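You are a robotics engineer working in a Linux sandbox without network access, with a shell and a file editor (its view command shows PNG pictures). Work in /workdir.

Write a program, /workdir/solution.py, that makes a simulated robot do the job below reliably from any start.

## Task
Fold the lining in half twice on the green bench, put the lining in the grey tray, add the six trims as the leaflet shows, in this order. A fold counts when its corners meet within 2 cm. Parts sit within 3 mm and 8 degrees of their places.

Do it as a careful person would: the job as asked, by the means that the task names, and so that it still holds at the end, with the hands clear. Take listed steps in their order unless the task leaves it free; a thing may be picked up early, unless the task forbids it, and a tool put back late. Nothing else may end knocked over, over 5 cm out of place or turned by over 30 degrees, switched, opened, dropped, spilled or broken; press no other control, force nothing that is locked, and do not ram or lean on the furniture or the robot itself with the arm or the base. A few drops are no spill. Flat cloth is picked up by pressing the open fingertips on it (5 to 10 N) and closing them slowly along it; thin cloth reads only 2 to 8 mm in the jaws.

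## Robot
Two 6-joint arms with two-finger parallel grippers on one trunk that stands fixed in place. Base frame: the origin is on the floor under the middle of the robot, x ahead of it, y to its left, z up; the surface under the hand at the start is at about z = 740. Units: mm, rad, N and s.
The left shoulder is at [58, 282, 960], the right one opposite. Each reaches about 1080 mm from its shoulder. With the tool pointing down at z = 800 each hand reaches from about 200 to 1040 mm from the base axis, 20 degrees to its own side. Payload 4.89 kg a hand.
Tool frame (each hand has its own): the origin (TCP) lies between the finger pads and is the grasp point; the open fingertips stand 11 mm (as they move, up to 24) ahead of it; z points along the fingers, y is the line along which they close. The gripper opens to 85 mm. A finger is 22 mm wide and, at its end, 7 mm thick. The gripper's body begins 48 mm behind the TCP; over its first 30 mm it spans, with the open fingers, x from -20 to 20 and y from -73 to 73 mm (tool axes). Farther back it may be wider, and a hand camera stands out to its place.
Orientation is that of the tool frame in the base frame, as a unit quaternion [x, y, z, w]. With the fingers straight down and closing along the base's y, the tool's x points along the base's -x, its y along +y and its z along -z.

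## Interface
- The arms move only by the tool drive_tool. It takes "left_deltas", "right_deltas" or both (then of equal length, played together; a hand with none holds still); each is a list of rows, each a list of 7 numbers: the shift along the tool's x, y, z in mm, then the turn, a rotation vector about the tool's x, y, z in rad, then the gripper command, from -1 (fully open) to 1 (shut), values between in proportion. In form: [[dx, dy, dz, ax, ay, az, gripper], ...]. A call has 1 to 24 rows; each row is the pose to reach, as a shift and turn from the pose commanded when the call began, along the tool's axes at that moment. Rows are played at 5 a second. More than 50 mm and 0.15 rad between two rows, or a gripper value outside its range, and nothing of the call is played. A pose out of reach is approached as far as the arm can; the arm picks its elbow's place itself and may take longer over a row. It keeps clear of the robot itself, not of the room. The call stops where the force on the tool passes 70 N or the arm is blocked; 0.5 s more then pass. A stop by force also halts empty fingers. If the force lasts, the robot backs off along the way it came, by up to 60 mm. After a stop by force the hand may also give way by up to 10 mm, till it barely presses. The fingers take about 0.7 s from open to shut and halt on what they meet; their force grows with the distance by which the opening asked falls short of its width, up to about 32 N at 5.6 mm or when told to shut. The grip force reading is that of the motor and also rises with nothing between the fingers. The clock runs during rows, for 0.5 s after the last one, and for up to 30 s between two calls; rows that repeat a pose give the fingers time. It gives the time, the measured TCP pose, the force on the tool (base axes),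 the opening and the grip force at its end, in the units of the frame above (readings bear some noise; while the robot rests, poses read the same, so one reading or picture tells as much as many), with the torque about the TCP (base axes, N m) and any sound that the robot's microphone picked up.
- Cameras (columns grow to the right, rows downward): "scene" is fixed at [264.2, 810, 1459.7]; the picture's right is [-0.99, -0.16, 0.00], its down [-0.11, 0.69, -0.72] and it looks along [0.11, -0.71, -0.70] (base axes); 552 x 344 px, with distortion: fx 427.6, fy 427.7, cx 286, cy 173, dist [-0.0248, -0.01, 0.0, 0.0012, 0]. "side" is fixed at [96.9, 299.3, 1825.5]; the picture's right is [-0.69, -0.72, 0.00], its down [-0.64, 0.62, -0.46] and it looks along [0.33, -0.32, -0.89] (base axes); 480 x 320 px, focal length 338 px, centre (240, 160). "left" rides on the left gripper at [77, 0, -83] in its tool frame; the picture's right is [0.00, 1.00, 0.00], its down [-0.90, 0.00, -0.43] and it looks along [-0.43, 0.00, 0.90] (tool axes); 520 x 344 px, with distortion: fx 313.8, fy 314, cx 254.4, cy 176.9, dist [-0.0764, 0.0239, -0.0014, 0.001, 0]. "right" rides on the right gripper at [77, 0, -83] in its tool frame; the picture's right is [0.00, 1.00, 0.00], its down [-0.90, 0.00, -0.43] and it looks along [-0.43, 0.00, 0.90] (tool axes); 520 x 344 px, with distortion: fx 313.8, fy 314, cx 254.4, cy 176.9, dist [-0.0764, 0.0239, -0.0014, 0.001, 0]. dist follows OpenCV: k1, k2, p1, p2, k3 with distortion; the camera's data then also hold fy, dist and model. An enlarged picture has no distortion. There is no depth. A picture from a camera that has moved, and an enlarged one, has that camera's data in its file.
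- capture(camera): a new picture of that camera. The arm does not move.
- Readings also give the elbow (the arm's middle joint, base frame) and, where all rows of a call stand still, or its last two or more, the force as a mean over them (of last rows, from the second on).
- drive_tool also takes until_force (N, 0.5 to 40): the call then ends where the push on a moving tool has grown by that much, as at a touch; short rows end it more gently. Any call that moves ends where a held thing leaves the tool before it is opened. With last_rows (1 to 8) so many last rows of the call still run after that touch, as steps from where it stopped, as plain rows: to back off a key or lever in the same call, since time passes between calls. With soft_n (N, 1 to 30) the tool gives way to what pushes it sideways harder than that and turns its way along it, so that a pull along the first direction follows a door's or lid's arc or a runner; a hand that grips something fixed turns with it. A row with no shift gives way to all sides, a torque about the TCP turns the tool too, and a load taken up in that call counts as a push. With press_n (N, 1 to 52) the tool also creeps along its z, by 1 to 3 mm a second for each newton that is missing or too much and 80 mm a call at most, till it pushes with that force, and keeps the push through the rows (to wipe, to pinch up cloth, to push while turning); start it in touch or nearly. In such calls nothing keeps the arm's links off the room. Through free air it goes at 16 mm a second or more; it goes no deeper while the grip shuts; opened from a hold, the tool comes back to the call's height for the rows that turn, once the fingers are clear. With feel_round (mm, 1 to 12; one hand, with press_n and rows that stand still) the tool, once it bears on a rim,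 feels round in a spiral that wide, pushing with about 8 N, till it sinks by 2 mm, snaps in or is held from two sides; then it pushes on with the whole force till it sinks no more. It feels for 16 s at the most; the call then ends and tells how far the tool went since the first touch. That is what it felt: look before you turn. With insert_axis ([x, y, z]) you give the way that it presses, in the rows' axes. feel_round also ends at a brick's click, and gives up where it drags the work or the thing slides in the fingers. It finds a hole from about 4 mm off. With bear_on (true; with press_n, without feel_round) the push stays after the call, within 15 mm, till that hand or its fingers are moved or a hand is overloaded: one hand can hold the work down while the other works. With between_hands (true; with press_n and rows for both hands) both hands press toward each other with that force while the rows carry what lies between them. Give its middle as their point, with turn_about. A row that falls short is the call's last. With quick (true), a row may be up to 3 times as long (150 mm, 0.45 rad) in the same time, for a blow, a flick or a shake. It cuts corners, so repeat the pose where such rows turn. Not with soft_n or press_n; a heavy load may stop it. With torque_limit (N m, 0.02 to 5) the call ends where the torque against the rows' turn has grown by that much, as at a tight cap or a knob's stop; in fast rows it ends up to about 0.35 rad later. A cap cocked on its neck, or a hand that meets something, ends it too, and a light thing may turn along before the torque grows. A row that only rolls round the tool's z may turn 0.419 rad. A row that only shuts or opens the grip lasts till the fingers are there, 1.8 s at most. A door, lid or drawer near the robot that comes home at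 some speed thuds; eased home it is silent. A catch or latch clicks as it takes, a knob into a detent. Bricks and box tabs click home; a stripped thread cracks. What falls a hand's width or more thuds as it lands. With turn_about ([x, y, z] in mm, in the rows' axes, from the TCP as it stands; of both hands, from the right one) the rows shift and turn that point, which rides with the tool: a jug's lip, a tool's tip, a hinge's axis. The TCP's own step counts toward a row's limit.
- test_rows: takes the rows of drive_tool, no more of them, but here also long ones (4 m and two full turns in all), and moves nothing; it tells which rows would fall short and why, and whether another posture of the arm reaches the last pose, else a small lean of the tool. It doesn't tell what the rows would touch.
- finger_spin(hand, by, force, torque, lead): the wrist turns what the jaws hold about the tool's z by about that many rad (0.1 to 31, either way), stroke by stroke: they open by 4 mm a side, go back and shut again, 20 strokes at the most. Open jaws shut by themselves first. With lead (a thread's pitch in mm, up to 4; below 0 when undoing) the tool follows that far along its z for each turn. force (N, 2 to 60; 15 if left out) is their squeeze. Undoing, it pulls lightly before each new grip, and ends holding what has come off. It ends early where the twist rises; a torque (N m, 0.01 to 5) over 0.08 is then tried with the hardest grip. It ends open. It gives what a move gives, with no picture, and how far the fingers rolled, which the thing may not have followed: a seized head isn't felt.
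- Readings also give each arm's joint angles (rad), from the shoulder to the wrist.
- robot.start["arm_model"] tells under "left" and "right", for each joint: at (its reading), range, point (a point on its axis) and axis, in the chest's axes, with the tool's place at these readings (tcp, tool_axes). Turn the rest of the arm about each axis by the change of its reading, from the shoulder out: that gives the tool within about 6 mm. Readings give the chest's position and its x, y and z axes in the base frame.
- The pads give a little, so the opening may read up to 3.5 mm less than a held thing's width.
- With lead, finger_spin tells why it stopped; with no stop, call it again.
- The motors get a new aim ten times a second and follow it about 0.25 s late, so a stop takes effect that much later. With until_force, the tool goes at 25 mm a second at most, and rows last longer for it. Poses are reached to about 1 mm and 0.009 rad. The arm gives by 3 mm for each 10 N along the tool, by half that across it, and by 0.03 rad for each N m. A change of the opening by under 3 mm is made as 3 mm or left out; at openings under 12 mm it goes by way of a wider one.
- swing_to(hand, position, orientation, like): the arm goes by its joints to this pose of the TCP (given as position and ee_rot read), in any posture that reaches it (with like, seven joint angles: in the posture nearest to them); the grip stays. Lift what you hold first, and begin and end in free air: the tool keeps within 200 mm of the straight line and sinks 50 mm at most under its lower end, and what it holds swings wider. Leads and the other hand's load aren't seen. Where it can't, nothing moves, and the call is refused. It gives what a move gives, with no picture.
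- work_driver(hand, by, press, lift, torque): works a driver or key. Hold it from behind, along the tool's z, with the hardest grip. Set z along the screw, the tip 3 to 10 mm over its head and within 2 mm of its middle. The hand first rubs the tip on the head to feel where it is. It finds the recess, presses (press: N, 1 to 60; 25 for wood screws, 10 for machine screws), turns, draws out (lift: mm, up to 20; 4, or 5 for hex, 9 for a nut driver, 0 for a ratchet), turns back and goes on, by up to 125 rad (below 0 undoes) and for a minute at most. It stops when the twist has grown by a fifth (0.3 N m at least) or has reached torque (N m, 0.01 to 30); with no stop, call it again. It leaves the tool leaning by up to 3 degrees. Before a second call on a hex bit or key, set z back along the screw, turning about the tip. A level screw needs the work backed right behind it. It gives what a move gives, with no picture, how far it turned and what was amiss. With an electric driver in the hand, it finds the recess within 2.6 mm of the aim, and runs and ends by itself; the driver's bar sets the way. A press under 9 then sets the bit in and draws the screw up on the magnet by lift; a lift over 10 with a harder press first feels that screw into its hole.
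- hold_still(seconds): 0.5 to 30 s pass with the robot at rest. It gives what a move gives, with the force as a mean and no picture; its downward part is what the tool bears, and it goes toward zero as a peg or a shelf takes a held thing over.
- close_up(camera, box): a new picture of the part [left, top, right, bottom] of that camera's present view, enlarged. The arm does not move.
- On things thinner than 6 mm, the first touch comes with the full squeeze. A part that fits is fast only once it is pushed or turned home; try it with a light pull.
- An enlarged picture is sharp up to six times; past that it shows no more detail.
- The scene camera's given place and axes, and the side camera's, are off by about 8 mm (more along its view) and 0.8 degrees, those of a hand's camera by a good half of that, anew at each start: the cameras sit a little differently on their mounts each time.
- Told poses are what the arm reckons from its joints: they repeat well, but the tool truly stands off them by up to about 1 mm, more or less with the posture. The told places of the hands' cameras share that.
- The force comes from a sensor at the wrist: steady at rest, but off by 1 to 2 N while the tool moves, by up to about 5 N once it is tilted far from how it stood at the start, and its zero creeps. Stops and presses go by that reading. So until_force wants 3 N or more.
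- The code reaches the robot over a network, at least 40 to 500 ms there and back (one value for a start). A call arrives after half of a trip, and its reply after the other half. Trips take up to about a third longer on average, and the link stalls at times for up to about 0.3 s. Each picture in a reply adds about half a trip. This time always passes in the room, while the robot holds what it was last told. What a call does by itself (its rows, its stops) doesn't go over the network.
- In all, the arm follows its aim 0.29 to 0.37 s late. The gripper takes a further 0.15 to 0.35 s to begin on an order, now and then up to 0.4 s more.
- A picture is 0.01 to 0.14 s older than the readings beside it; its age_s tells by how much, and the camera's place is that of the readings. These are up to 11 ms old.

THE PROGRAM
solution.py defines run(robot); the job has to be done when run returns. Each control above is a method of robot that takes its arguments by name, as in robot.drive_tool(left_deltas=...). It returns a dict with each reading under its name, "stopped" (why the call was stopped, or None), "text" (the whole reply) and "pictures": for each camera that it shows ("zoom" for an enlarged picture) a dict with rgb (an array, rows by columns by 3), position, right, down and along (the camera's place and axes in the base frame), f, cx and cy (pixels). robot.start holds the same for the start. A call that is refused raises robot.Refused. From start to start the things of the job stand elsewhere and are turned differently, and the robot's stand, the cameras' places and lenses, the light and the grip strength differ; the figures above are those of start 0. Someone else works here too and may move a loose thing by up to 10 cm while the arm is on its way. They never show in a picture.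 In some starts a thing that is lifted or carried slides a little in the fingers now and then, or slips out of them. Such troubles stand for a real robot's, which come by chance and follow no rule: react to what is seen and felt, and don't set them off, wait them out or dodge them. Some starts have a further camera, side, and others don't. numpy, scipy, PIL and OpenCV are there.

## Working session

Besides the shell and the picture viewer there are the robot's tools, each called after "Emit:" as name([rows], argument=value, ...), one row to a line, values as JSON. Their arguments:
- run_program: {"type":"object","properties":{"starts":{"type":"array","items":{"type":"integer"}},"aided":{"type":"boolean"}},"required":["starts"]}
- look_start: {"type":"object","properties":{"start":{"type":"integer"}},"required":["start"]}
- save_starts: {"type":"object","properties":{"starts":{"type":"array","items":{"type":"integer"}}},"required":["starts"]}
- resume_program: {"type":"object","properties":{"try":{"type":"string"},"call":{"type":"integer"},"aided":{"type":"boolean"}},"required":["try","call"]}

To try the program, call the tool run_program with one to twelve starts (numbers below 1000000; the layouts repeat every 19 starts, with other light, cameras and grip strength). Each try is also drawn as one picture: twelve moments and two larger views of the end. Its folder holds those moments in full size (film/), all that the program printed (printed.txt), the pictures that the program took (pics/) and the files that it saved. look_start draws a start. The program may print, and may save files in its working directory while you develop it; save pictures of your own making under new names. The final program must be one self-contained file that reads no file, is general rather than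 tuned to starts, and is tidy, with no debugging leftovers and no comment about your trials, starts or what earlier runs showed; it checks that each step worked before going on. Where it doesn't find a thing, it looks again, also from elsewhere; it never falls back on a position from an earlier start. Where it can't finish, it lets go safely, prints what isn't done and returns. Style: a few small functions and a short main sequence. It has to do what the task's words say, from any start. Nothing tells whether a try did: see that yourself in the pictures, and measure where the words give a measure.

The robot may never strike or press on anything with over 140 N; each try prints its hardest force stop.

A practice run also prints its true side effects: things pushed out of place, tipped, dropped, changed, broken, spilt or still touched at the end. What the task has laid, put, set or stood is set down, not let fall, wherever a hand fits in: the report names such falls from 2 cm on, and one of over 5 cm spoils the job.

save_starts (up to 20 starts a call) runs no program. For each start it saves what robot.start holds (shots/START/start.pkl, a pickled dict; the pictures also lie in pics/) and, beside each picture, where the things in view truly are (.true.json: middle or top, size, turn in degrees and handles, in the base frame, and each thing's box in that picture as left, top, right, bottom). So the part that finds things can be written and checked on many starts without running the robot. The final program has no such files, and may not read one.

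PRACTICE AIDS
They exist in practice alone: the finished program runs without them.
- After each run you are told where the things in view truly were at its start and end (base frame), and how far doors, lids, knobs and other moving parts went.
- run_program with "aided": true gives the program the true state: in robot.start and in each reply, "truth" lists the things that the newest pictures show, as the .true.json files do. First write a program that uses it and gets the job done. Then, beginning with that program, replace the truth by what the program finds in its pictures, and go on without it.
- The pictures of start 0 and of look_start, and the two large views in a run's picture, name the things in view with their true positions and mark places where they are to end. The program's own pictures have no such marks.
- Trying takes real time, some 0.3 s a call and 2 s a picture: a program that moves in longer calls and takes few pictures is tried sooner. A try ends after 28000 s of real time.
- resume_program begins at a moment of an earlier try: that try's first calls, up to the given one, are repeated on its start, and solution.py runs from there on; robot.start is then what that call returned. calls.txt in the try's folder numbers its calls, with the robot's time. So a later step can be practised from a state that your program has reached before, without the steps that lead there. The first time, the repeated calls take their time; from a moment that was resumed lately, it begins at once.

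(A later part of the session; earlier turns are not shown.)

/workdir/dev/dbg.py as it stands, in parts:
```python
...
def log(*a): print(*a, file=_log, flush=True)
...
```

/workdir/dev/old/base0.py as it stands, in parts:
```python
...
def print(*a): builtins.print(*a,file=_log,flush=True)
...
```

```bash
cd /workdir; cat > tmp/cl.py <<'EOF'
import re,glob,sys,numpy as np,ast
np.set_printoptions(precision=0,suppress=True,linewidth=200)
def arr(l,pre=''): return np.array(ast.literal_eval(re.search(pre+r'(\[\[.*?\]\])',l).group(1)),float)
def f2(v): return '('+','.join(str(int(round(x))) for x in v)+')'
for f in sorted(glob.glob(f'runs/{sys.argv[1]}_*/log.txt')):
    L=open(f).read().split('\n')
    acts=''.join('o' if '] opening_pull' in l else 't' if '] towing_pull' in l else 'X' if 'its limit' in l else 'K' if '] open_tuck' in l and 'True' in l[-8:] else 'U' if '] unfold' in l else 'F' if '] first_fold' in l else 'r' if '] raise_end' in l else 'S' if '] second_fold' in l else 'T' if '] put_in_tray' in l else '!' if 'FAILED' in l else '' for l in L)
    var=[l for l in L if l.startswith('VARIANT')]
    print(f[14:-8],re.sub("[{}':]",'',var[0].split(' ',2)[2]) if var else '',acts,'t',re.findall(r' t(\d+) r',' '.join(L))[-1],end=' ')
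    try:
        fl=[l for l in L if l.startswith('RESULT flat')][-1]; print(re.search(r'sides (\[.*?\])',fl).group(1).replace(' ',''),end=' ')
        s=[l for l in L if l.startswith('RESULT strip')][-1]; c=arr(s)
        k=np.argsort(-c[:,1])[:2]; r=np.argsort(c[:,1])[:2]
        pk=[l for l in L if l.startswith('RESULT packet')]
        if (c[k[0]]-c[k[1]])@[1,0,9]<0: k=k[::-1]
        cl=[l for l in L if 'NOTE corner' in l]; n=np.array([.84,-.05,.54]); e=np.array([.2,-.9,-.4]); dn=np.array([.51,.4,-.76])
        if cl:
            c2=arr(cl[-1],'TRUE ')
            if (c2[k[0]]-c2[k[1]])@n<0: k=k[::-1]
        if pk and arr(pk[-1])[k[0],2]>arr(pk[-1])[k[1],2]: k=k[::-1]
        rr=[j for j in r if abs(j-k[0]) in (1,3)][0]; rb=[j for j in r if j!=rr][0]
        print('strip',re.search(r'strip (\w+\[.*?\])',s).group(1),'L',f2((c[k[0]]-c[k[1]])[:2]),'R',f2((c[rr]-c[rb])[:2]),end=' ')
        d=c2[k[0]]-c2[k[1]]; print('up',len(cl),f2([d@n,d@e,d@dn]),end=' ')
        h=[l for l in L if 'NOTE held' in l][-1]; hh=np.array([[float(x) for x in a.split(',')] for a in re.findall(r'array\(\[(.*?)\]\)',h)])
        cs=[l for l in L if 'NOTE held' in l]; hh=hh[np.argsort(hh[:,1])]; print('held',f2(hh[0]-hh[1]),end=' ')
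        for tag in ('packet','tray'):
            p=arr([l for l in L if l.startswith('RESULT '+tag)][-1]); print('|',tag,*[f2((p[j]-p[rb])[:2]) for j in (rr,k[0],k[1])],'=',int(max(np.linalg.norm(a-b) for a in p for b in p)),end=' ')
    except Exception as ex: pass
    print(*[l[7:70] for l in L if l.startswith(('RESULT FAILED','RESULT CRASH'))])
EOF
python3 tmp/cl.py 064; grep -h 'NOTE leg' runs/064_*/log.txt | awk '{print}' | sed -E 's/.*F\[ *[-0-9.]+ +[-0-9.]+ +([-0-9.]+) *\].*/\1/' | sort -n | tr '\n' ' '
```

```text
475 veer 0, azimuth -100, over 6 ooooooootoottFrST t 448 [308,289,312,315] strip True[161. 321.] L (3,4) R (4,3) up 1 (2,-1,-2) held (-2,-11,-9) | packet (2,6) (9,-34) (11,-36) = 43 | tray (2,2) (1,-38) (3,-37) = 40 
476 veer 0, azimuth -75, over 6 oooooooFr!! t 320 [286,288,317,315] strip True[163. 319.] L (6,4) R (4,0) up 1 (2,-5,-1) FAILED a hand met something l[441.7 -84.  799.9] F[-3.6  3.9  1
477 veer 0, azimuth -75, over 6 oooootoootFrST t 430 [301,312,315,314] strip True[161.6 325.1] L (4,8) R (8,8) up 1 (3,-9,-3) held (1,-7,-10) | packet (4,10) (6,-15) (11,2) = 25 | tray (6,4) (-10,-24) (-19,4) = 32 
478 veer 40, azimuth -100, over 6 oooootooott!!tooFrST t 550 [309,310,314,316] strip True[161.9 322.9] L (-15,6) R (-5,7) up 1 (1,-6,-5) held (0,-6,4) | packet (-4,4) (11,4) (9,0) = 15 | tray (-3,2) (12,3) (11,1) = 15 
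479 veer 0, azimuth -100, over 6 ooooootttX!tFrST t 436 [258,246,305,310] strip True[162.2 319.1] L (3,4) R (3,0) up 1 (8,-5,-2) held (3,-4,-6) | packet (3,1) (1,-17) (7,-5) = 18 | tray (3,0) (-6,-9) (1,3) = 13 
480 veer 40, azimuth -100, over 6 oooooootFrST t 384 [310,313,292,315] strip True[162.8 320.9] L (10,-3) R (3,-8) up 1 (0,3,2) held (-1,-14,3) | packet (3,-5) (9,-3) (11,1) = 11 | tray (3,-2) (10,-2) (13,1) = 13 
481 veer 0, azimuth -75, over 6 oooootttFr!! t 342 [309,311,311,312] strip True[162. 317.] L (5,0) R (5,-3) up 1 (13,-2,-3) FAILED a hand met something l[ 478.5 -127.8  804.1] F[1.8 0.7 0
482 veer 0, azimuth -100, over 6 oooX!otoottttttFrST t 530 [312,314,315,309] strip True[161.5 321.4] L (5,4) R (3,5) up 1 (1,-6,-3) held (3,-4,-6) | packet (3,5) (-6,-12) (4,-1) = 19 | tray (3,3) (-6,-8) (2,9) = 18 
483 veer 40, azimuth -75, over 6 ooooootoottttF t 375 [280,305,307,284] strip False[175. 320.] L (39,-8) R (2,-6) up 0 (1,-6,-3) 
484 veer 40, azimuth -75, over 6 oooooootFrS!! t 385 [310,308,312,316] strip True[166.9 317. ] L (40,39) R (9,6) up 3 (-14,-13,-14) held (-3,-11,12) | packet (6,16) (4,-8) (-4,33) = 49 FAILED the lining is not in the fingers l[358.7 286.1 779.4] F[
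485 veer 40, azimuth -75, over 6 ooooKooootFrST t 386 [290,198,295,289] strip True[163.4 321.9] L (8,-4) R (7,-9) up 1 (2,5,1) held (0,-8,5) | packet (6,-5) (5,-9) (8,-10) = 14 | tray (4,-3) (7,-5) (8,-6) = 12 
486 veer 40, azimuth -100, over 6 ooooX!!oo!!!!!!!!!!!!X!!!!!!o t 639 CRASH ~~~~~~^^^^^^^^^^^^
-1.1 -0.9 -0.2 -0.1 0. 0. 0.1 0.1 0.2 0.4 0.6 0.7 0.7 0.7 0.7 0.8 0.8 0.9 0.9 1.1 1.1 1.2 1.5 1.7 1.7 1.9 1.9 2. 2. 2.2 2.3 2.3 2.3 2.4 2.7 2.9 2.9 2.9 3. 3.5 3.5 3.8 3.9 4. 4. 4.3 4.4 4.4 4.6 4.6 5. 5. 5.2 5.4 5.4 5.8 6. 6.1 6.3 6.3 6.4 6.5 6.5 6.6 6.6 6.6 6.6 6.7 6.7 6.8 6.9 6.9 7. 7.1 7.1 7.1 7.1 7.2 7.2 7.2 7.2 7.2 7.3 7.3 7.3 7.4 7.5 7.5 7.5 7.6 7.6 7.6 7.7 7.7 7.8 7.8 7.8 7.9 7.9 7.9 8. 8.2 8.2 8.3 8.3 8.4 8.4 8.5 8.5 8.5 8.6 9. 9. 9.6 11.2 11.6 24.9 
```

```bash
cd /workdir
cat tmp/seq.py; python3 tmp/seq.py 064 475,478,482,483,486,477 14 110
```

```text
import sys,glob,pickle,cv2,numpy as np,re
exec(open('/workdir/dev/p1_core.py').read()); exec(open('/workdir/dev/p2_clothsee.py').read())
# usage: seq.py run starts ncols : plan crops of each find_lining result
run=sys.argv[1]; n=int(sys.argv[3]); S=int(sys.argv[4]) if len(sys.argv)>4 else 220; rows=[]
for s in sys.argv[2].split(','):
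    d=glob.glob(f'/workdir/runs/{run}_start{s}')[0]; ims=[]
    for l in open(d+'/log.txt'):
        m=re.match(r'\[\d+-\d+ s(\d+).*find_lining.*c\[ *([-\d.]+) +([-\d.]+) *\] size',l)
        if m and len(ims)<n:
            k=pickle.load(open(glob.glob(f'{d}/s{int(m[1]):03d}_?.pkl')[0],'rb')); v=View(next(iter(k['r']['pictures'].values())),k['fix'])
            c=np.array([float(m[2]),float(m[3])]); im=v.plan(c-220,[440,440],742,440/S)[::-1,::-1,::-1].copy()[:S,:S]
            cv2.putText(im,f'{s} s{m[1]}',(2,12),0,.4,(255,255,255)); ims.append(im)
    rows.append(np.hstack(ims+[np.zeros((S,S,3),np.uint8)]*(n-len(ims))))
cv2.imwrite('/workdir/tmp/a.png',np.vstack(rows))
```

View /workdir/tmp/a.png

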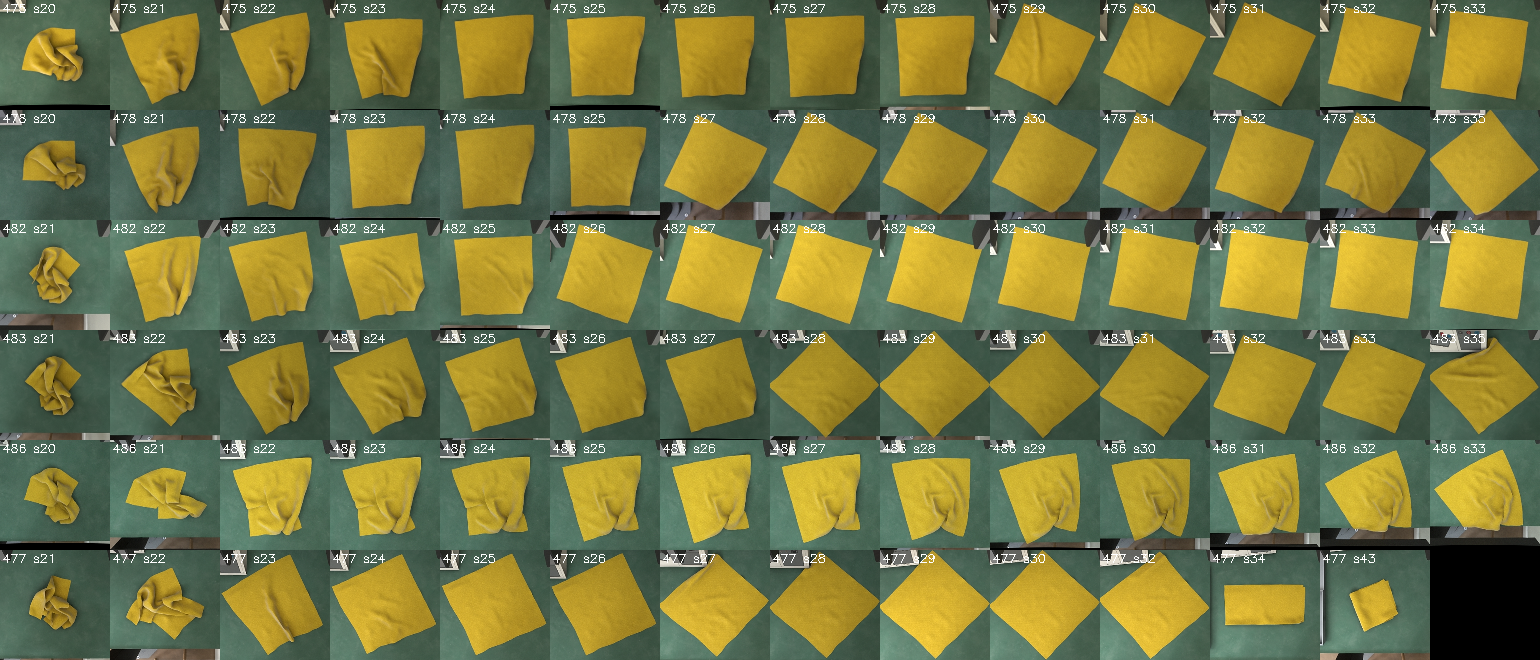

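```bash
cd /workdir; cat > tmp/sl.py <<'EOF'
import re,glob,sys,numpy as np,ast
for s in sys.argv[2].split(','):
    txt=open(f'runs/{sys.argv[1]}_start{s}/log.txt').read().replace('\n [',' [').split('\n'); print(s)
    prev=None; out=''
    for l in txt:
        if '] find_lining' in l and 'TRUE' in l:
            c=np.array(ast.literal_eval(re.search(r'TRUE (\[\[.*?\]\])',l).group(1)))
            a=re.search(r'area ([\d.]+) c(\[.*?\]) size(\[.*?\]) fill ([\d.]+) rot (-?\d+)',l)
            print('  ',out,'->',re.search(r' (s\d+) ',l).group(1),a[1],re.sub(r'\.\d?','',a[2]+a[3]),'rot',a[5],'moved',[int(x) for x in np.linalg.norm(c-prev,axis=1)] if prev is not None else ''); prev=c; out=''
        elif '_pull ' in l and '->' in l:
            n=np.array(re.findall(r'-?\d+\.?\d*',l.split('->')[-1])[:4],float); out=f"{'tow' if 'towing' in l else 'opn'} {n.astype(int)} r{np.hypot(n[0]-60,n[1]+420):.0f}>{np.hypot(n[2]-60,n[3]+420):.0f} len {np.hypot(*(n[2:]-n[:2])):.0f}"
        elif 'NOTE leg' in l: out+=' F'+re.search(r'F\[ *[-0-9.]+ +[-0-9.]+ +([-0-9.]+)',l)[1]
        elif 'FAILED' in l: out+=' '+l[:40]
        elif '!call' in l: out+=' !'+l[12:110]
        elif 'RESULT flat' in l: break
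EOF
python3 tmp/sl.py 064 475,478,482,486 | cut -c1-260
```

```text
475
    -> s20 0.40 [ 420 -333][209 243] rot -5 moved 
   opn [ 496 -392  630 -512] r438>578 len 180 F8.6 -> s21 0.79 [ 499 -399][306 314] rot 21 moved [51, 16, 221, 181]
   opn [ 323 -359  276 -343] r271>229 len 50 F3. -> s22 0.81 [ 495 -398][315 313] rot 21 moved [0, 11, 1, 2]
   opn [ 376 -468  290 -494] r320>242 len 90 F9.6 -> s23 0.84 [ 445 -416][316  313] rot 2 moved [99, 29, 31, 87]
   opn [ 569 -550  609 -579] r526>572 len 50 F6.6 -> s24 0.92 [ 465 -441][316 316] rot 5 moved [49, 23, 37, 48]
   opn [ 328 -540  275 -568] r295>261 len 60 F4.4 -> s25 0.91 [ 420 -469][316 312] rot 1 moved [57, 41, 52, 64]
   opn [ 545 -337  571 -295] r492>527 len 50 F7.5 -> s26 0.95 [ 445 -436][317 318] rot 2 moved [22, 38, 50, 47]
   opn [ 292 -323  266 -293] r251>242 len 40 F0.1 -> s27 0.96 [ 433  -426][317 317 ] rot 2 moved [11, 21, 13, 14]
   opn [ 294 -531  240 -558] r260>228 len 60 F3.9 -> s28 0.95 [ 420 -434][317 316] rot 1 moved [23, 11, 15, 16]
   tow [ 541 -304  717 -343] r495>662 len 180 F7.4 -> s29 0.98 [ 544 -408][319 316] rot -25 moved [100, 231, 190, 45]
   opn [ 363 -450  313 -451] r305>255 len 50 F2.2 -> s30 1.00 [ 537 -408][318 315 ] rot -26 moved [14, 3, 7, 8]
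   opn [ 472 -225  453 -190] r456>456 len 40 F2.9 -> s31 1.02 [ 524 -377][318 319] rot -25 moved [22, 37, 36, 34]
   tow [ 339 -435  326 -494] r280>276 len 60 F4.3 -> s32 1.01 [ 500 -401 ][315 315 ] rot -14 moved [53, 74, 44, 13]
   tow [ 599 -568  639 -569] r559>598 len 40 F7.8 -> s33 1.02 [ 519 -412][319 315] rot -8 moved [42, 24, 10, 39]
478
    -> s20 0.37 [ 535 -448][196 249] rot -1 moved 
   opn [ 604 -504  746 -630] r551>718 len 190 F7.2 -> s21 0.73 [ 618 -515][300 310] rot 21 moved [23, 23, 224, 185]
   opn [ 485 -559  397 -575] r448>372 len 90 F4. -> s22 0.83 [ 559  -520][318  313] rot -6 moved [99, 87, 31, 96]
   opn [ 413 -427  363 -393] r353>305 len 60 F2. -> s23 0.91 [ 523 -504][315 313] rot 4 moved [6, 57, 47, 25]
   opn [ 661 -647  694 -669] r643>682 len 40 F8.4 -> s24 0.91 [ 551 -527][317 314] rot 5 moved [33, 36, 29, 36]
   opn [ 412 -615  350 -647] r403>369 len 70 F-1.1 -> s25 0.89 [ 498  -561][317 311] rot 1 moved [70, 51, 62, 78]
   tow [ 355 -453  390 -276] r297>360 len 180 F11.6 -> s27 0.95 [ 461 -448][314 312] rot -25 moved [154, 188, 41, 137]
   opn [ 638 -387  688 -379] r580>630 len 50 F9. -> s28 0.99 [ 501 -437][318  316] rot -29 moved [5, 53, 48, 34]
   opn [ 553 -626  564 -664] r535>561 len 40 F7.7 -> s29 0.99 [ 512 -471][318 316] rot -28 moved [33, 35, 36, 37]
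   opn [ 448 -285  436 -247] r411>414 len 40 F4. -> s30 1.00 [ 501  -437][316 315] rot -28 moved [22, 37, 35, 38]
   tow [ 438 -250  415 -206] r415>415 len 50 F1.1 -> s31 1.00 [ 484 -394][317 315] rot -26 moved [32, 47, 53, 45]
   tow [ 544 -580  584 -588] r511>550 len 40 F5.4 -> s32 1.01 [ 499 -410][335 314] rot -19 moved [34, 27, 9, 41]
    pinch FAILED the lining could not be pin open_tuck FAILED the lining could not be -> s33 0.97 [ 485 -402][314 316] rot -28 moved [43, 7, 19, 51]
   tow [ 417 -234  503 -124] r403>533 len 140 F7.8 -> s35 1.01 [ 496 -317][315 317] rot 39 moved [146, 157, 24, 99]
   opn [ 478 -511  473 -551] r428>434 len 40 F7.2 -> s36 1.02 [ 492 -353][317 316] rot 40 moved [35, 36, 29, 37]
   opn [ 690 -368  727 -384] r633>668 len 40 F6.9 -> s37 1.02 [ 525 -361][316 317] rot 38 moved [32, 41, 38, 27]
482
    -> s21 0.30 [ 369 -556][212 183] rot -32 moved 
   opn [ 405 -623  583 -713] r400>600 len 200 F6.3 -> s22 0.76 [ 462 -592][304 309] rot 13 moved [73, 23, 223, 219]
   opn [ 543 -454  566 -388] r485>507 len 70 F8.5 -> s23 0.92 [ 471  -552][315 315] rot 11 moved [16, 56, 67, 67]
   opn [ 345 -657  279 -679] r372>339 len 70 ! drive_tool [('press_n', 7)] stopped=stopped in row 8 (right hand): the force on the tool passed i slide FAILED a hand met something -> s24 0.91 [ 464 -554][312 313] rot 9 moved [4, 4, 6, 14]
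   opn [ 339 -658  273 -682] r368>339 len 70 F8.5 -> s25 0.93 [ 415 -584 ][311  311] rot 2 moved [65, 31, 55, 79]
   tow [ 531 -449  711 -450] r473>652 len 180 F7.8 -> s26 0.99 [ 544 -534][318 315] rot -18 moved [49, 228, 191, 69]
   opn [ 460 -363  432 -334] r404>382 len 40 F1.1 -> s27 1.01 [ 537 -522][317 316] rot -17 moved [5, 20, 16, 13]
   opn [ 365 -613  326 -625] r362>337 len 40 F0.8 -> s28 1.01 [ 528 -526 ][315 320] rot -18 moved [13, 4, 9, 7]
   tow [ 445 -357  336 -308] r391>298 len 120 F3.5 -> s29 1.01 [ 522 -518 ][315 320] rot -16 moved [1, 16, 14, 9]
   tow [ 430 -350  337 -313] r377>297 len 100 F0.6 -> s30 1.02 [ 514 -509 ][315 319] rot -13 moved [3, 18, 23, 15]
   tow [ 413 -345  334 -301] r361>299 len 90 F0.9 -> s31 1.02 [ 504 -497][319 316] rot -11 moved [7, 18, 23, 16]
   tow [ 396 -336  333 -304] r347>297 len 70 F2.9 -> s32 1.02 [ 495 -487][315 320] rot -10 moved [6, 15, 20, 14]
   tow [ 381 -328  340 -299] r334>305 len 50 F-0.1 -> s33 1.02 [ 484 -475][317 319 ] rot -8 moved [12, 16, 19, 15]
   tow [ 367 -317  349 -292] r324>316 len 30 F1.7 -> s34 1.02 [ 467 -454 ][319 316] rot -9 moved [30, 28, 22, 27]
486
    -> s20 0.34 [ 396 -401][186  240] rot -35 moved 
   opn [ 393 -310  364 -123] r351>425 len 190 F6. -> s21 0.42 [ 381 -253][214 305] rot -26 moved [18, 177, 183, 158]
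   opn [ 451 -310  569 -459] r406>511 len 190 F8.4 -> s22 0.75 [ 450 -335][300 318] rot 10 moved [30, 11, 208, 187]
   opn [ 329 -421  279 -484] r269>229 len 80 F1.2 -> s23 0.76 [ 448 -336][298 317] rot 10 moved [16, 0, 0, 1]
   opn [ 324 -436  279 -502] r265>235 len 80 F2.7 -> s24 0.79 [ 446 -340][300 316] rot 4 moved [19, 0, 0, 3]
    !5 drive_tool [('press_n', 10)] stopped=stopped in row 18 (right hand): the force on the tool passe pinch FAILED a hand met something open_tuck FAILED a hand met something -> s25 0.83 [ 440 -336][309 316 ] rot 12 moved [0, 35, 4, 1]
   opn [ 274 -266  226 -252] r264>236 len 50 F0.9 -> s26 0.84 [ 436 -335][316 316] rot 13 moved [1, 10, 5, 2]
   opn [ 317 -452  273 -506] r260>231 len 70 F0.8 -> s27 0.85 [ 435 -336][316 315] rot 13 moved [8, 0, 0, 1]
    pinch FAILED the lining could not be pin open_tuck FAILED the lining could not be -> s28 0.86 [ 423 -342][320 314] rot 4 moved [47, 1, 5, 31]
    pinch FAILED the lining could not be pin open_tuck FAILED the lining could not be -> s29 0.86 [ 401 -340][320 314] rot 15 moved [9, 42, 48, 17]
    pinch FAILED the lining could not be pin open_tuck FAILED the lining could not be -> s30 0.84 [ 385 -340][322  313] rot 6 moved [42, 10, 11, 42]
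    !5 drive_tool [('press_n', 10)] stopped=stopped in row 16 (right hand): the held thing left the too pinch FAILED the lining could not be pin open_tuck FAILED the lining could not be -> s31 0.84 [ 363 -342][312 315 ] rot 9 moved [23, 46, 55, 20]
    !7 drive_tool [('press_n', 10)] stopped=stopped in row 15 (right hand): the held thing left the too pinch FAILED the lining could not be pin open_tuck FAILED the lining could not be -> s32 0.80 [ 343 -345][309 315] rot 20 moved [24, 62, 64, 29]
    pinch FAILED the lining could not be pin open_tuck FAILED the lining could not be -> s33 0.78 [ 337 -349][308 314] rot 25 moved [11, 26, 28, 12]
    !5 drive_tool [('press_n', 10)] stopped=stopped in row 15 (right hand): the force on the tool passe pinch FAILED a hand met something open_tuck FAILED a hand met something -> s34 0.79 [ 332 -348][308 314] rot 27 moved [5, 6, 8, 6]
    pinch FAILED the lining could not be pin open_tuck FAILED the lining could not be -> s35 0.76 [ 326 -353][309 314] rot 30 moved [10, 27, 28, 10]
    pinch FAILED the lining could not be pin open_tuck FAILED the lining could not be -> s36 0.76 [ 324 -354][308 314] rot 32 moved [2, 4, 6, 3]
```

```bash
cd /workdir; for s in 475 477 483 484; do echo == $s; sed -n '/RESULT flat/,$p' runs/064_start$s/log.txt | grep -vE '^\[.*(find_lining|second_fold|first_fold|put_in_tray)|^RESULT (packet|tray)' | sed -E 's/ F\[[^]]*\]//g' | cut -c1-200; done; cat tmp/all.py
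```

```text
== 475
RESULT flat [[348, -525, 741], [387, -238, 741], [697, -277, 741], [650, -589, 741]] sides [308, 289, 312, 315] open 0.98 top 755.0 {}
  NOTE pressed l[ 535.3 -272.5  766. ] g2.0/41.6 r[ 496.7 -554.7  765.5] g2.0/41.7
[178-182 s33 t308 r371] pinch  {'left': '([ 534.4 -272.4] )', 'right': '([ 496.  -554.4] )'} 42.0  ->  l[ 535.3 -272.5  766. ] g2.0/41.6 r[ 496.7 -554.7  765.5] g2.0/41.7
  NOTE hang [[2, -327, -139], [-4, -20, -144], [-1, -17, -144], [7, -330, -139]]
RESULT strip True[161. 321.] [[506, -332, 743], [510, -17, 741], [513, -13, 741], [510, -329, 743]] sides [5, 315, 5, 316] open 0.52 top 753.0 {}
  NOTE corner [455.7 -31.9 749.8] 0 0 [421.6 -79.2 879. ] TRUE [[507, -329, 743], [453, -33, 745], [454, -33, 748], [510, -326, 743]]
[194-205 s37 t362 r488] raise_end  [371.  -31.4]  -> [455.7 -31.9 749.8] 
  NOTE held [array([-30.6,   8. , -14.2]), array([-32.2,  -2.6, -23.6])] l[449.  -38.6 779.2] g2.0/41.8 r[ 416.8 -102.6  891.5] g2.0/42.0
[205-209 s38 t380 r549] take_corners  [455.7 -31.9 749.8]  -> [29.9 16. ] 
  NOTE tail [ 507.  -205.6] 6.8503259793670335 108.73463430851139 [29.9 16. ] TRUE [[506, -205, 744], [517, -41, 935], [516, -50, 946], [510, -200, 743]]
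  NOTE down [array([-26.4,  12.3, -15.4]), array([-30.2, -15.2,  -0.5])] l[ 477.9 -199.   773.9] g2.0/42.0 r[ 369.3 -199.3  777.7] g2.0/42.0
REL right off l[ 479.4 -198.4  773.1] g2.0/41.8 [[-1, -6, -14], [0, 12, 12], [0, -4, 15], [1, -1, -13]] at [ 504 -193  756] spread 33 top 777.0
REL left open l[ 479.3 -198.6  772.2] g20.0/0.1 [[-1, 0, -12], [4, 3, 10], [-3, -9, 15], [1, 6, -12]] at [ 505 -200  753] spread 32 top 772.0
REL swept l[ 484.2 -241.9  771.4] g20.0/0.0 [[-4, 17, -1], [4, -25, 0], [3, -15, 1], [-2, 22, -1]] at [ 509 -217  742] spread 48 top 769.0
REL RESULT packet L area 0.28 c[ 421.8 -165.9] size[168.6 171. ] fill 0.943 rot 10  [[-5, 16, 0], [5, -20, 1], [3, -18, 0], [-3, 22, 0]] at [ 510 -216  741] spread 43 top 764.0
  NOTE pressed l[ 409.5 -106.8  766.2] g4.5/11.7 r[ 449.7 -419.  1078.9] g85.2/0.1
[231-235 s44 t435 r696] pinch  {'left': '([405.4 -91.7] )'} 35.0 -1  ->  l[ 409.5 -106.8  766.2] g4.5/11.7 r[ 449.7 -419.  1078.9] g85.2/0.1
REL RESULT tray L area 0.28 c[361.7 167.6] size[163.3 173.9] fill 0.953 rot 1  [[-1, 18, 0], [1, -18, 1], [0, -19, 0], [0, 20, 0]] at [439 100 747] spread 40 top 772.0
== 477
RESULT flat [[457, -463, 741], [253, -226, 741], [489, -17, 741], [683, -264, 741]] sides [301, 312, 315, 314] open 0.98 top 751.0 {}
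  NOTE pressed l[ 379.5 -134.9  765.3] g2.0/36.6 r[ 562.7 -349.4  764.9] g2.0/36.4
[157-161 s32 t291 r343] pinch  {'left': '([ 379.4 -134.7] )', 'right': '([ 562.7 -348.8] )'} 42.0  ->  l[ 379.5 -134.9  765.3] g2.0/36.6 r[ 562.7 -349.4  764.9] g2.0/36.4
  NOTE hang [[-4, -337, -135], [-16, -24, -142], [12, -14, -141], [-4, -329, -139]]
RESULT strip True[161.6 325.1] [[505, -337, 741], [508, -21, 741], [512, -13, 742], [513, -329, 741]] sides [11, 316, 9, 316] open 0.52 top 757.0 {}
  NOTE corner [494.3 -17.8 769.1] 1 0 [420.8 -79.8 877.8] TRUE [[506, -335, 741], [496, -22, 763], [495, -15, 770], [514, -327, 741]]
[173-184 s36 t346 r461] raise_end  [370.4 -32. ]  -> [494.3 -17.8 769.1] 
  NOTE held [array([-32.6,   3. ,  -8.9]), array([-31.6,  -3.6, -18.6])] l[477.4 -27.  793.6] g2.0/36.8 r[ 416.1 -103.3  890.3] g2.0/36.7
[184-188 s37 t359 r495] take_corners  [494.3 -17.8 769.1]  -> [30.  15.8] 
  NOTE tail [ 503.3 -201. ] 12.648362627569567 112.96727871420477 [30.  15.8] TRUE [[498, -210, 741], [517, -45, 930], [515, -53, 939], [504, -201, 741]]
  NOTE down [array([-27.1, -12.7,   2.3]), array([-23.1,   0.1, -21.2])] l[ 474.2 -198.6  772.8] g2.0/36.8 r[ 362.8 -208.8  778. ] g2.0/37.1
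REL right off l[ 477.9 -197.5  772.1] g2.0/36.9 [[-4, -4, -11], [5, 2, 4], [-1, -4, 16], [0, 5, -9]] at [ 501 -186  752] spread 27 top 772.0
REL left open l[ 477.9 -197.5  772.2] g20.4/0.1 [[-4, -1, -8], [5, 2, 3], [-1, -10, 13], [0, 9, -8]] at [ 501 -190  749] spread 29 top 765.0
REL swept l[ 483.3 -239.3  771. ] g20.4/0.0 [[-5, 0, 0], [5, 2, 1], [0, -14, 0], [-1, 10, 0]] at [ 502 -191  741] spread 25 top 763.0
REL RESULT packet L area 0.27 c[ 405.7 -149.9] size[164.2 166.1] fill 0.933 rot 23  [[-5, 0, 0], [5, 2, 1], [0, -14, 0], [-1, 10, 0]] at [ 502 -191  741] spread 25 top 763.0
  NOTE pressed l[382.4 -99.4 766. ] g4.4/5.6 r[ 449.6 -420.5 1080. ] g84.8/0.1
[211-215 s43 t416 r641] pinch  {'left': '([376.  -85.3] )'} 35.0 -1  ->  l[382.4 -99.4 766. ] g4.4/5.6 r[ 449.6 -420.5 1080. ] g84.8/0.1
REL RESULT tray L area 0.27 c[363.1 165.7] size[159.3 178.4] fill 0.908 rot -1  [[5, 4, -1], [-13, 8, 2], [-4, -20, -1], [11, 8, 0]] at [427  90 748] spread 32 top 776.0
== 483
RESULT flat [[503, -480, 741], [314, -240, 741], [546, -38, 741], [698, -278, 741]] sides [280, 305, 307, 284] open 0.89 top 770.0 {}
  NOTE pressed l[ 434.  -156.6  764.4] g2.1/14.6 r[ 614.8 -366.7  765.4] g2.1/14.4
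[184-188 s35 t348 r380] pinch  {'left': '([ 433.9 -156.2] )', 'right': '([ 614.  -366.5] )'} 42.0  ->  l[ 434.  -156.6  764.4] g2.1/14.6 r[ 614.8 -366.7  765.4] g2.1/14.4
  NOTE hang [[0, -337, -140], [-12, -29, -125], [10, -32, -144], [1, -344, -139]]
RESULT strip False[175. 320.] [[506, -379, 741], [487, -64, 741], [526, -72, 741], [508, -385, 741]] sides [6, 315, 39, 313] open 0.52 top 757.0 {}
== 484
RESULT flat [[457, -491, 741], [264, -250, 741], [503, -48, 741], [699, -297, 741]] sides [310, 308, 312, 316] open 0.99 top 746.0 {}
  NOTE pressed l[ 388.8 -164.1  765.4] g2.1/14.3 r[ 566.8 -386.5  765. ] g2.1/30.1
[136-140 s29 t222 r228] pinch  {'left': '([ 388.6 -163.6] )', 'right': '([ 566.4 -386.6] )'} 42.0  ->  l[ 388.8 -164.1  765.4] g2.1/14.3 r[ 566.8 -386.5  765. ] g2.1/30.1
  NOTE hang [[-7, -125, -132], [-74, 143, -113], [-66, 152, -113], [0, -122, -139]]
RESULT strip True[166.9 317. ] [[497, -160, 743], [466, 110, 759], [506, 149, 767], [506, -154, 745]] sides [11, 272, 56, 303] open 0.48 top 776.0 {}
  NOTE corner [456.7 129.  749.6] 1 20 [419.9  88.9 875.9] TRUE [[492, -149, 744], [472, 131, 759], [454, 138, 768], [501, -142, 746]]
  NOTE corner [462.  131.3 764.5] 0 22 [420.2  88.1 878.5] TRUE [[492, -149, 744], [472, 128, 759], [450, 135, 767], [501, -142, 746]]
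  NOTE corner [462.2 133.5 763.2] 0 22 [420.3  88.9 878.8] TRUE [[492, -149, 744], [472, 131, 759], [451, 137, 767], [501, -142, 746]]
[152-181 s37 t303 r448] raise_end  [369.3 135.5]  -> [462.2 133.5 763.2] 
  NOTE held [array([-24.3, -11.5,  -8.6]), array([-21.5,  -0.2, -20.5])] l[452.1 126.3 791.8] g2.1/29.6 r[415.7  65.1 891.4] g2.1/28.0
[181-185 s38 t326 r509] take_corners  [462.2 133.5 763.2]  -> [29.4 13.6] 
  NOTE tail [480.9 -52.4] 13.966553440498263 99.67659097504475 [29.4 13.6] TRUE [[470, -69, 745], [513, 107, 914], [496, 104, 945], [479, -54, 747]]
  NOTE down [array([-7. , 22.6,  4.6]), array([-17.1,   0.2, -22.2])] l[454.9 -52.2 773.2] g2.1/30.3 r[352.3 -63.6 777.9] g2.1/28.1
REL right off l[456.6 -51.9 772.5] g2.1/29.9 [[3, -17, -11], [-15, 22, 6], [3, -5, 16], [9, 0, -10]] at [469 -40 752] spread 47 top 769.0
REL left open l[456.8 -52.  771.6] g19.9/0.0 [[4, -15, -10], [-19, 28, 4], [5, -13, 13], [10, 0, -7]] at [468 -41 751] spread 52 top 767.0
REL swept l[462.8 -93.1 771.1] g19.9/0.0 [[-1, -10, -7], [-5, 22, 19], [2, -18, -7], [4, 5, -5]] at [474 -46 748] spread 49 top 767.0
REL RESULT packet L area 0.27 c[390.9   2.7] size[167.2 167.9] fill 0.921 rot 14  [[-1, -10, -7], [-5, 22, 19], [2, -18, -7], [4, 5, -5]] at [474 -46 748] spread 49 top 767.0
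  NOTE pressed l[376.9  57.5 770. ] g30.4/15.5 r[ 450.5 -419.8 1082.9] g84.7/0.1
[208-212 s44 t385 r632] pinch  {'left': '([372.6  72.2] )'} 35.0 -1  ->  l[376.9  57.5 770. ] g30.4/15.5 r[ 450.5 -419.8 1082.9] g84.7/0.1
put_in_tray FAILED the lining is not in the fingers
RESULT FAILED the lining is not in the fingers l[358.7 286.1 779.4] g0.0/21.6 r[ 450.6 -419.8 1082.8] g84.7/0.0
import cv2,glob,numpy as np,sys
# all.py 'glob' ncols [idx,...] : the pictures of one run
d=sorted(glob.glob('/workdir/runs/'+sys.argv[1]))[-1]; n=int(sys.argv[2]); f=sorted(glob.glob(d+'/s[0-9]*.png'))
if len(sys.argv)>3: f=[f[int(i)] for i in sys.argv[3].split(',') if int(i)<len(f)]
W=min(1400//n,520);H=W*344//520; ims=[]
for x in f:
    im=cv2.resize(cv2.imread(x),(W,H),interpolation=cv2.INTER_AREA); cv2.putText(im,x.split('/')[-1][:-4],(3,12),0,.4,(0,255,255)); ims.append(im)
while len(ims)%n: ims.append(np.zeros((H,W,3),np.uint8))
cv2.imwrite('/workdir/tmp/a.png',np.vstack([np.hstack(ims[i:i+n]) for i in range(0,len(ims),n)]))
```

```bash
cd /workdir; python3 tmp/all.py 064_start475 4 34,35,36,37,38,39,40,41,42,43,44; grep -H 'NOTE down' runs/05[57]_*/log.txt runs/06[14]_*/log.txt | sed -E 's/array//g; s/ l\[.*//' | cut -c6-120
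```

```text
055_start380/log.txt:  NOTE down [([-27.7, -20.7,  -1.8]), ([-30.7,  -3.6, -17.9])]
055_start382/log.txt:  NOTE down [([-24.6, -24.3,  -4.1]), ([-31.3,   8. , -16.5])]
055_start383/log.txt:  NOTE down [([-24.7, -21.1,   1.9]), ([-19.3,  -0.5, -28.4])]
055_start384/log.txt:  NOTE down [([-24. ,  13.2, -20.5]), ([-19.2,  -0.7, -31.4])]
055_start388/log.txt:  NOTE down [([-24.7, -21.5,  -1.3]), ([-15.6,   0.2, -30.6])]
055_start389/log.txt:  NOTE down [([-25.1,  -1.7, -21. ]), ([-28.3, -19.1,  -1.3])]
055_start390/log.txt:  NOTE down [([-23.7,  -2.6, -23.3]), ([-27.8, -20.6,  -2.9])]
055_start393/log.txt:  NOTE down [([-26.7,  -4.6, -12.5]), ([-27.3, -17. ,   1.2])]
055_start395/log.txt:  NOTE down [([-27.7, -25. ,  -4.2]), ([-32. , -22.6,  -3.4])]
055_start397/log.txt:  NOTE down [([-22.6,  -1. , -24.3]), ([-28.5,   8.1, -15.3])]
057_start381/log.txt:  NOTE down [([-24.1, -17. ,  -0.5]), ([-28.3, -15.7,   0.9])]
057_start384/log.txt:  NOTE down [([-18.1, -25.1,  -3.1]), ([-25.5, -20.3,  -3.5])]
057_start385/log.txt:  NOTE down [([-23.9, -24.5,  -4.8]), ([-28.2, -20.8,  -4.3])]
057_start385/log.txt:  NOTE down [([-15.6, -21.8, -13.9]), ([-11. ,  -0.3, -36.9])]
057_start387/log.txt:  NOTE down [([-29.5, -17.8,   1.5]), ([-24.6,  -9. , -22.6])]
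057_start391/log.txt:  NOTE down [([-25.4,  -8.3, -27.9]), ([-34.1,  -2. , -18.3])]
057_start392/log.txt:  NOTE down [([-29.2,   9.7, -16. ]), ([-22.5,  -0.4, -26.9])]
057_start394/log.txt:  NOTE down [([-25.9, -20.4,  -1.4]), ([-29.6, -15.9,  -0.4])]
057_start394/log.txt:  NOTE down [([ -4. ,  -1.1, -28. ]), ([-20. ,  -0.2, -28.3])]
057_start395/log.txt:  NOTE down [([-23.1,   0.6, -10.9]), ([-14.3,  -0.3, -24.3])]
057_start398/log.txt:  NOTE down [([-23.9, -20.7,  -1.5]), ([-28. ,  -2. , -19.1])]
061_start457/log.txt:  NOTE down [([-24.4, -22.9,  -3.2]), ([-28.3, -22.4,  -4.5])]
061_start458/log.txt:  NOTE down [([-26. , -16.6,  -1.5]), ([-15.6,  -0.2, -27.8])]
061_start461/log.txt:  NOTE down [([  4.5, -24.7,  -0.9]), ([-32.2, -11.4,   3.6])]
061_start464/log.txt:  NOTE down [([-28.8, -22.6,  -3.4]), ([-22.1,   0.2, -30.1])]
061_start466/log.txt:  NOTE down [([-24.9, -18.7,   0.9]), ([-28.2, -15.8,   1.1])]
064_start475/log.txt:  NOTE down [([-26.4,  12.3, -15.4]), ([-30.2, -15.2,  -0.5])]
064_start477/log.txt:  NOTE down [([-27.1, -12.7,   2.3]), ([-23.1,   0.1, -21.2])]
064_start478/log.txt:  NOTE down [([-21.7, -21.5,   2.6]), ([-25.2, -25.5,  -1.5])]
064_start479/log.txt:  NOTE down [([-27.9, -19.9,   0.7]), ([-24.5,  -1.1, -27.5])]
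064_start480/log.txt:  NOTE down [([-26.7, -20.4,  -1.7]), ([-31.7,  -4.5, -17.5])]
064_start482/log.txt:  NOTE down [([-24.3,  -0.4, -25.3]), ([-29.5,  11.1, -17.4])]
064_start484/log.txt:  NOTE down [([-7. , 22.6,  4.6]), ([-17.1,   0.2, -22.2])]
064_start485/log.txt:  NOTE down [([-23.5, -16.1,   1. ]), ([-26.4,  -0.5, -15.8])]
```

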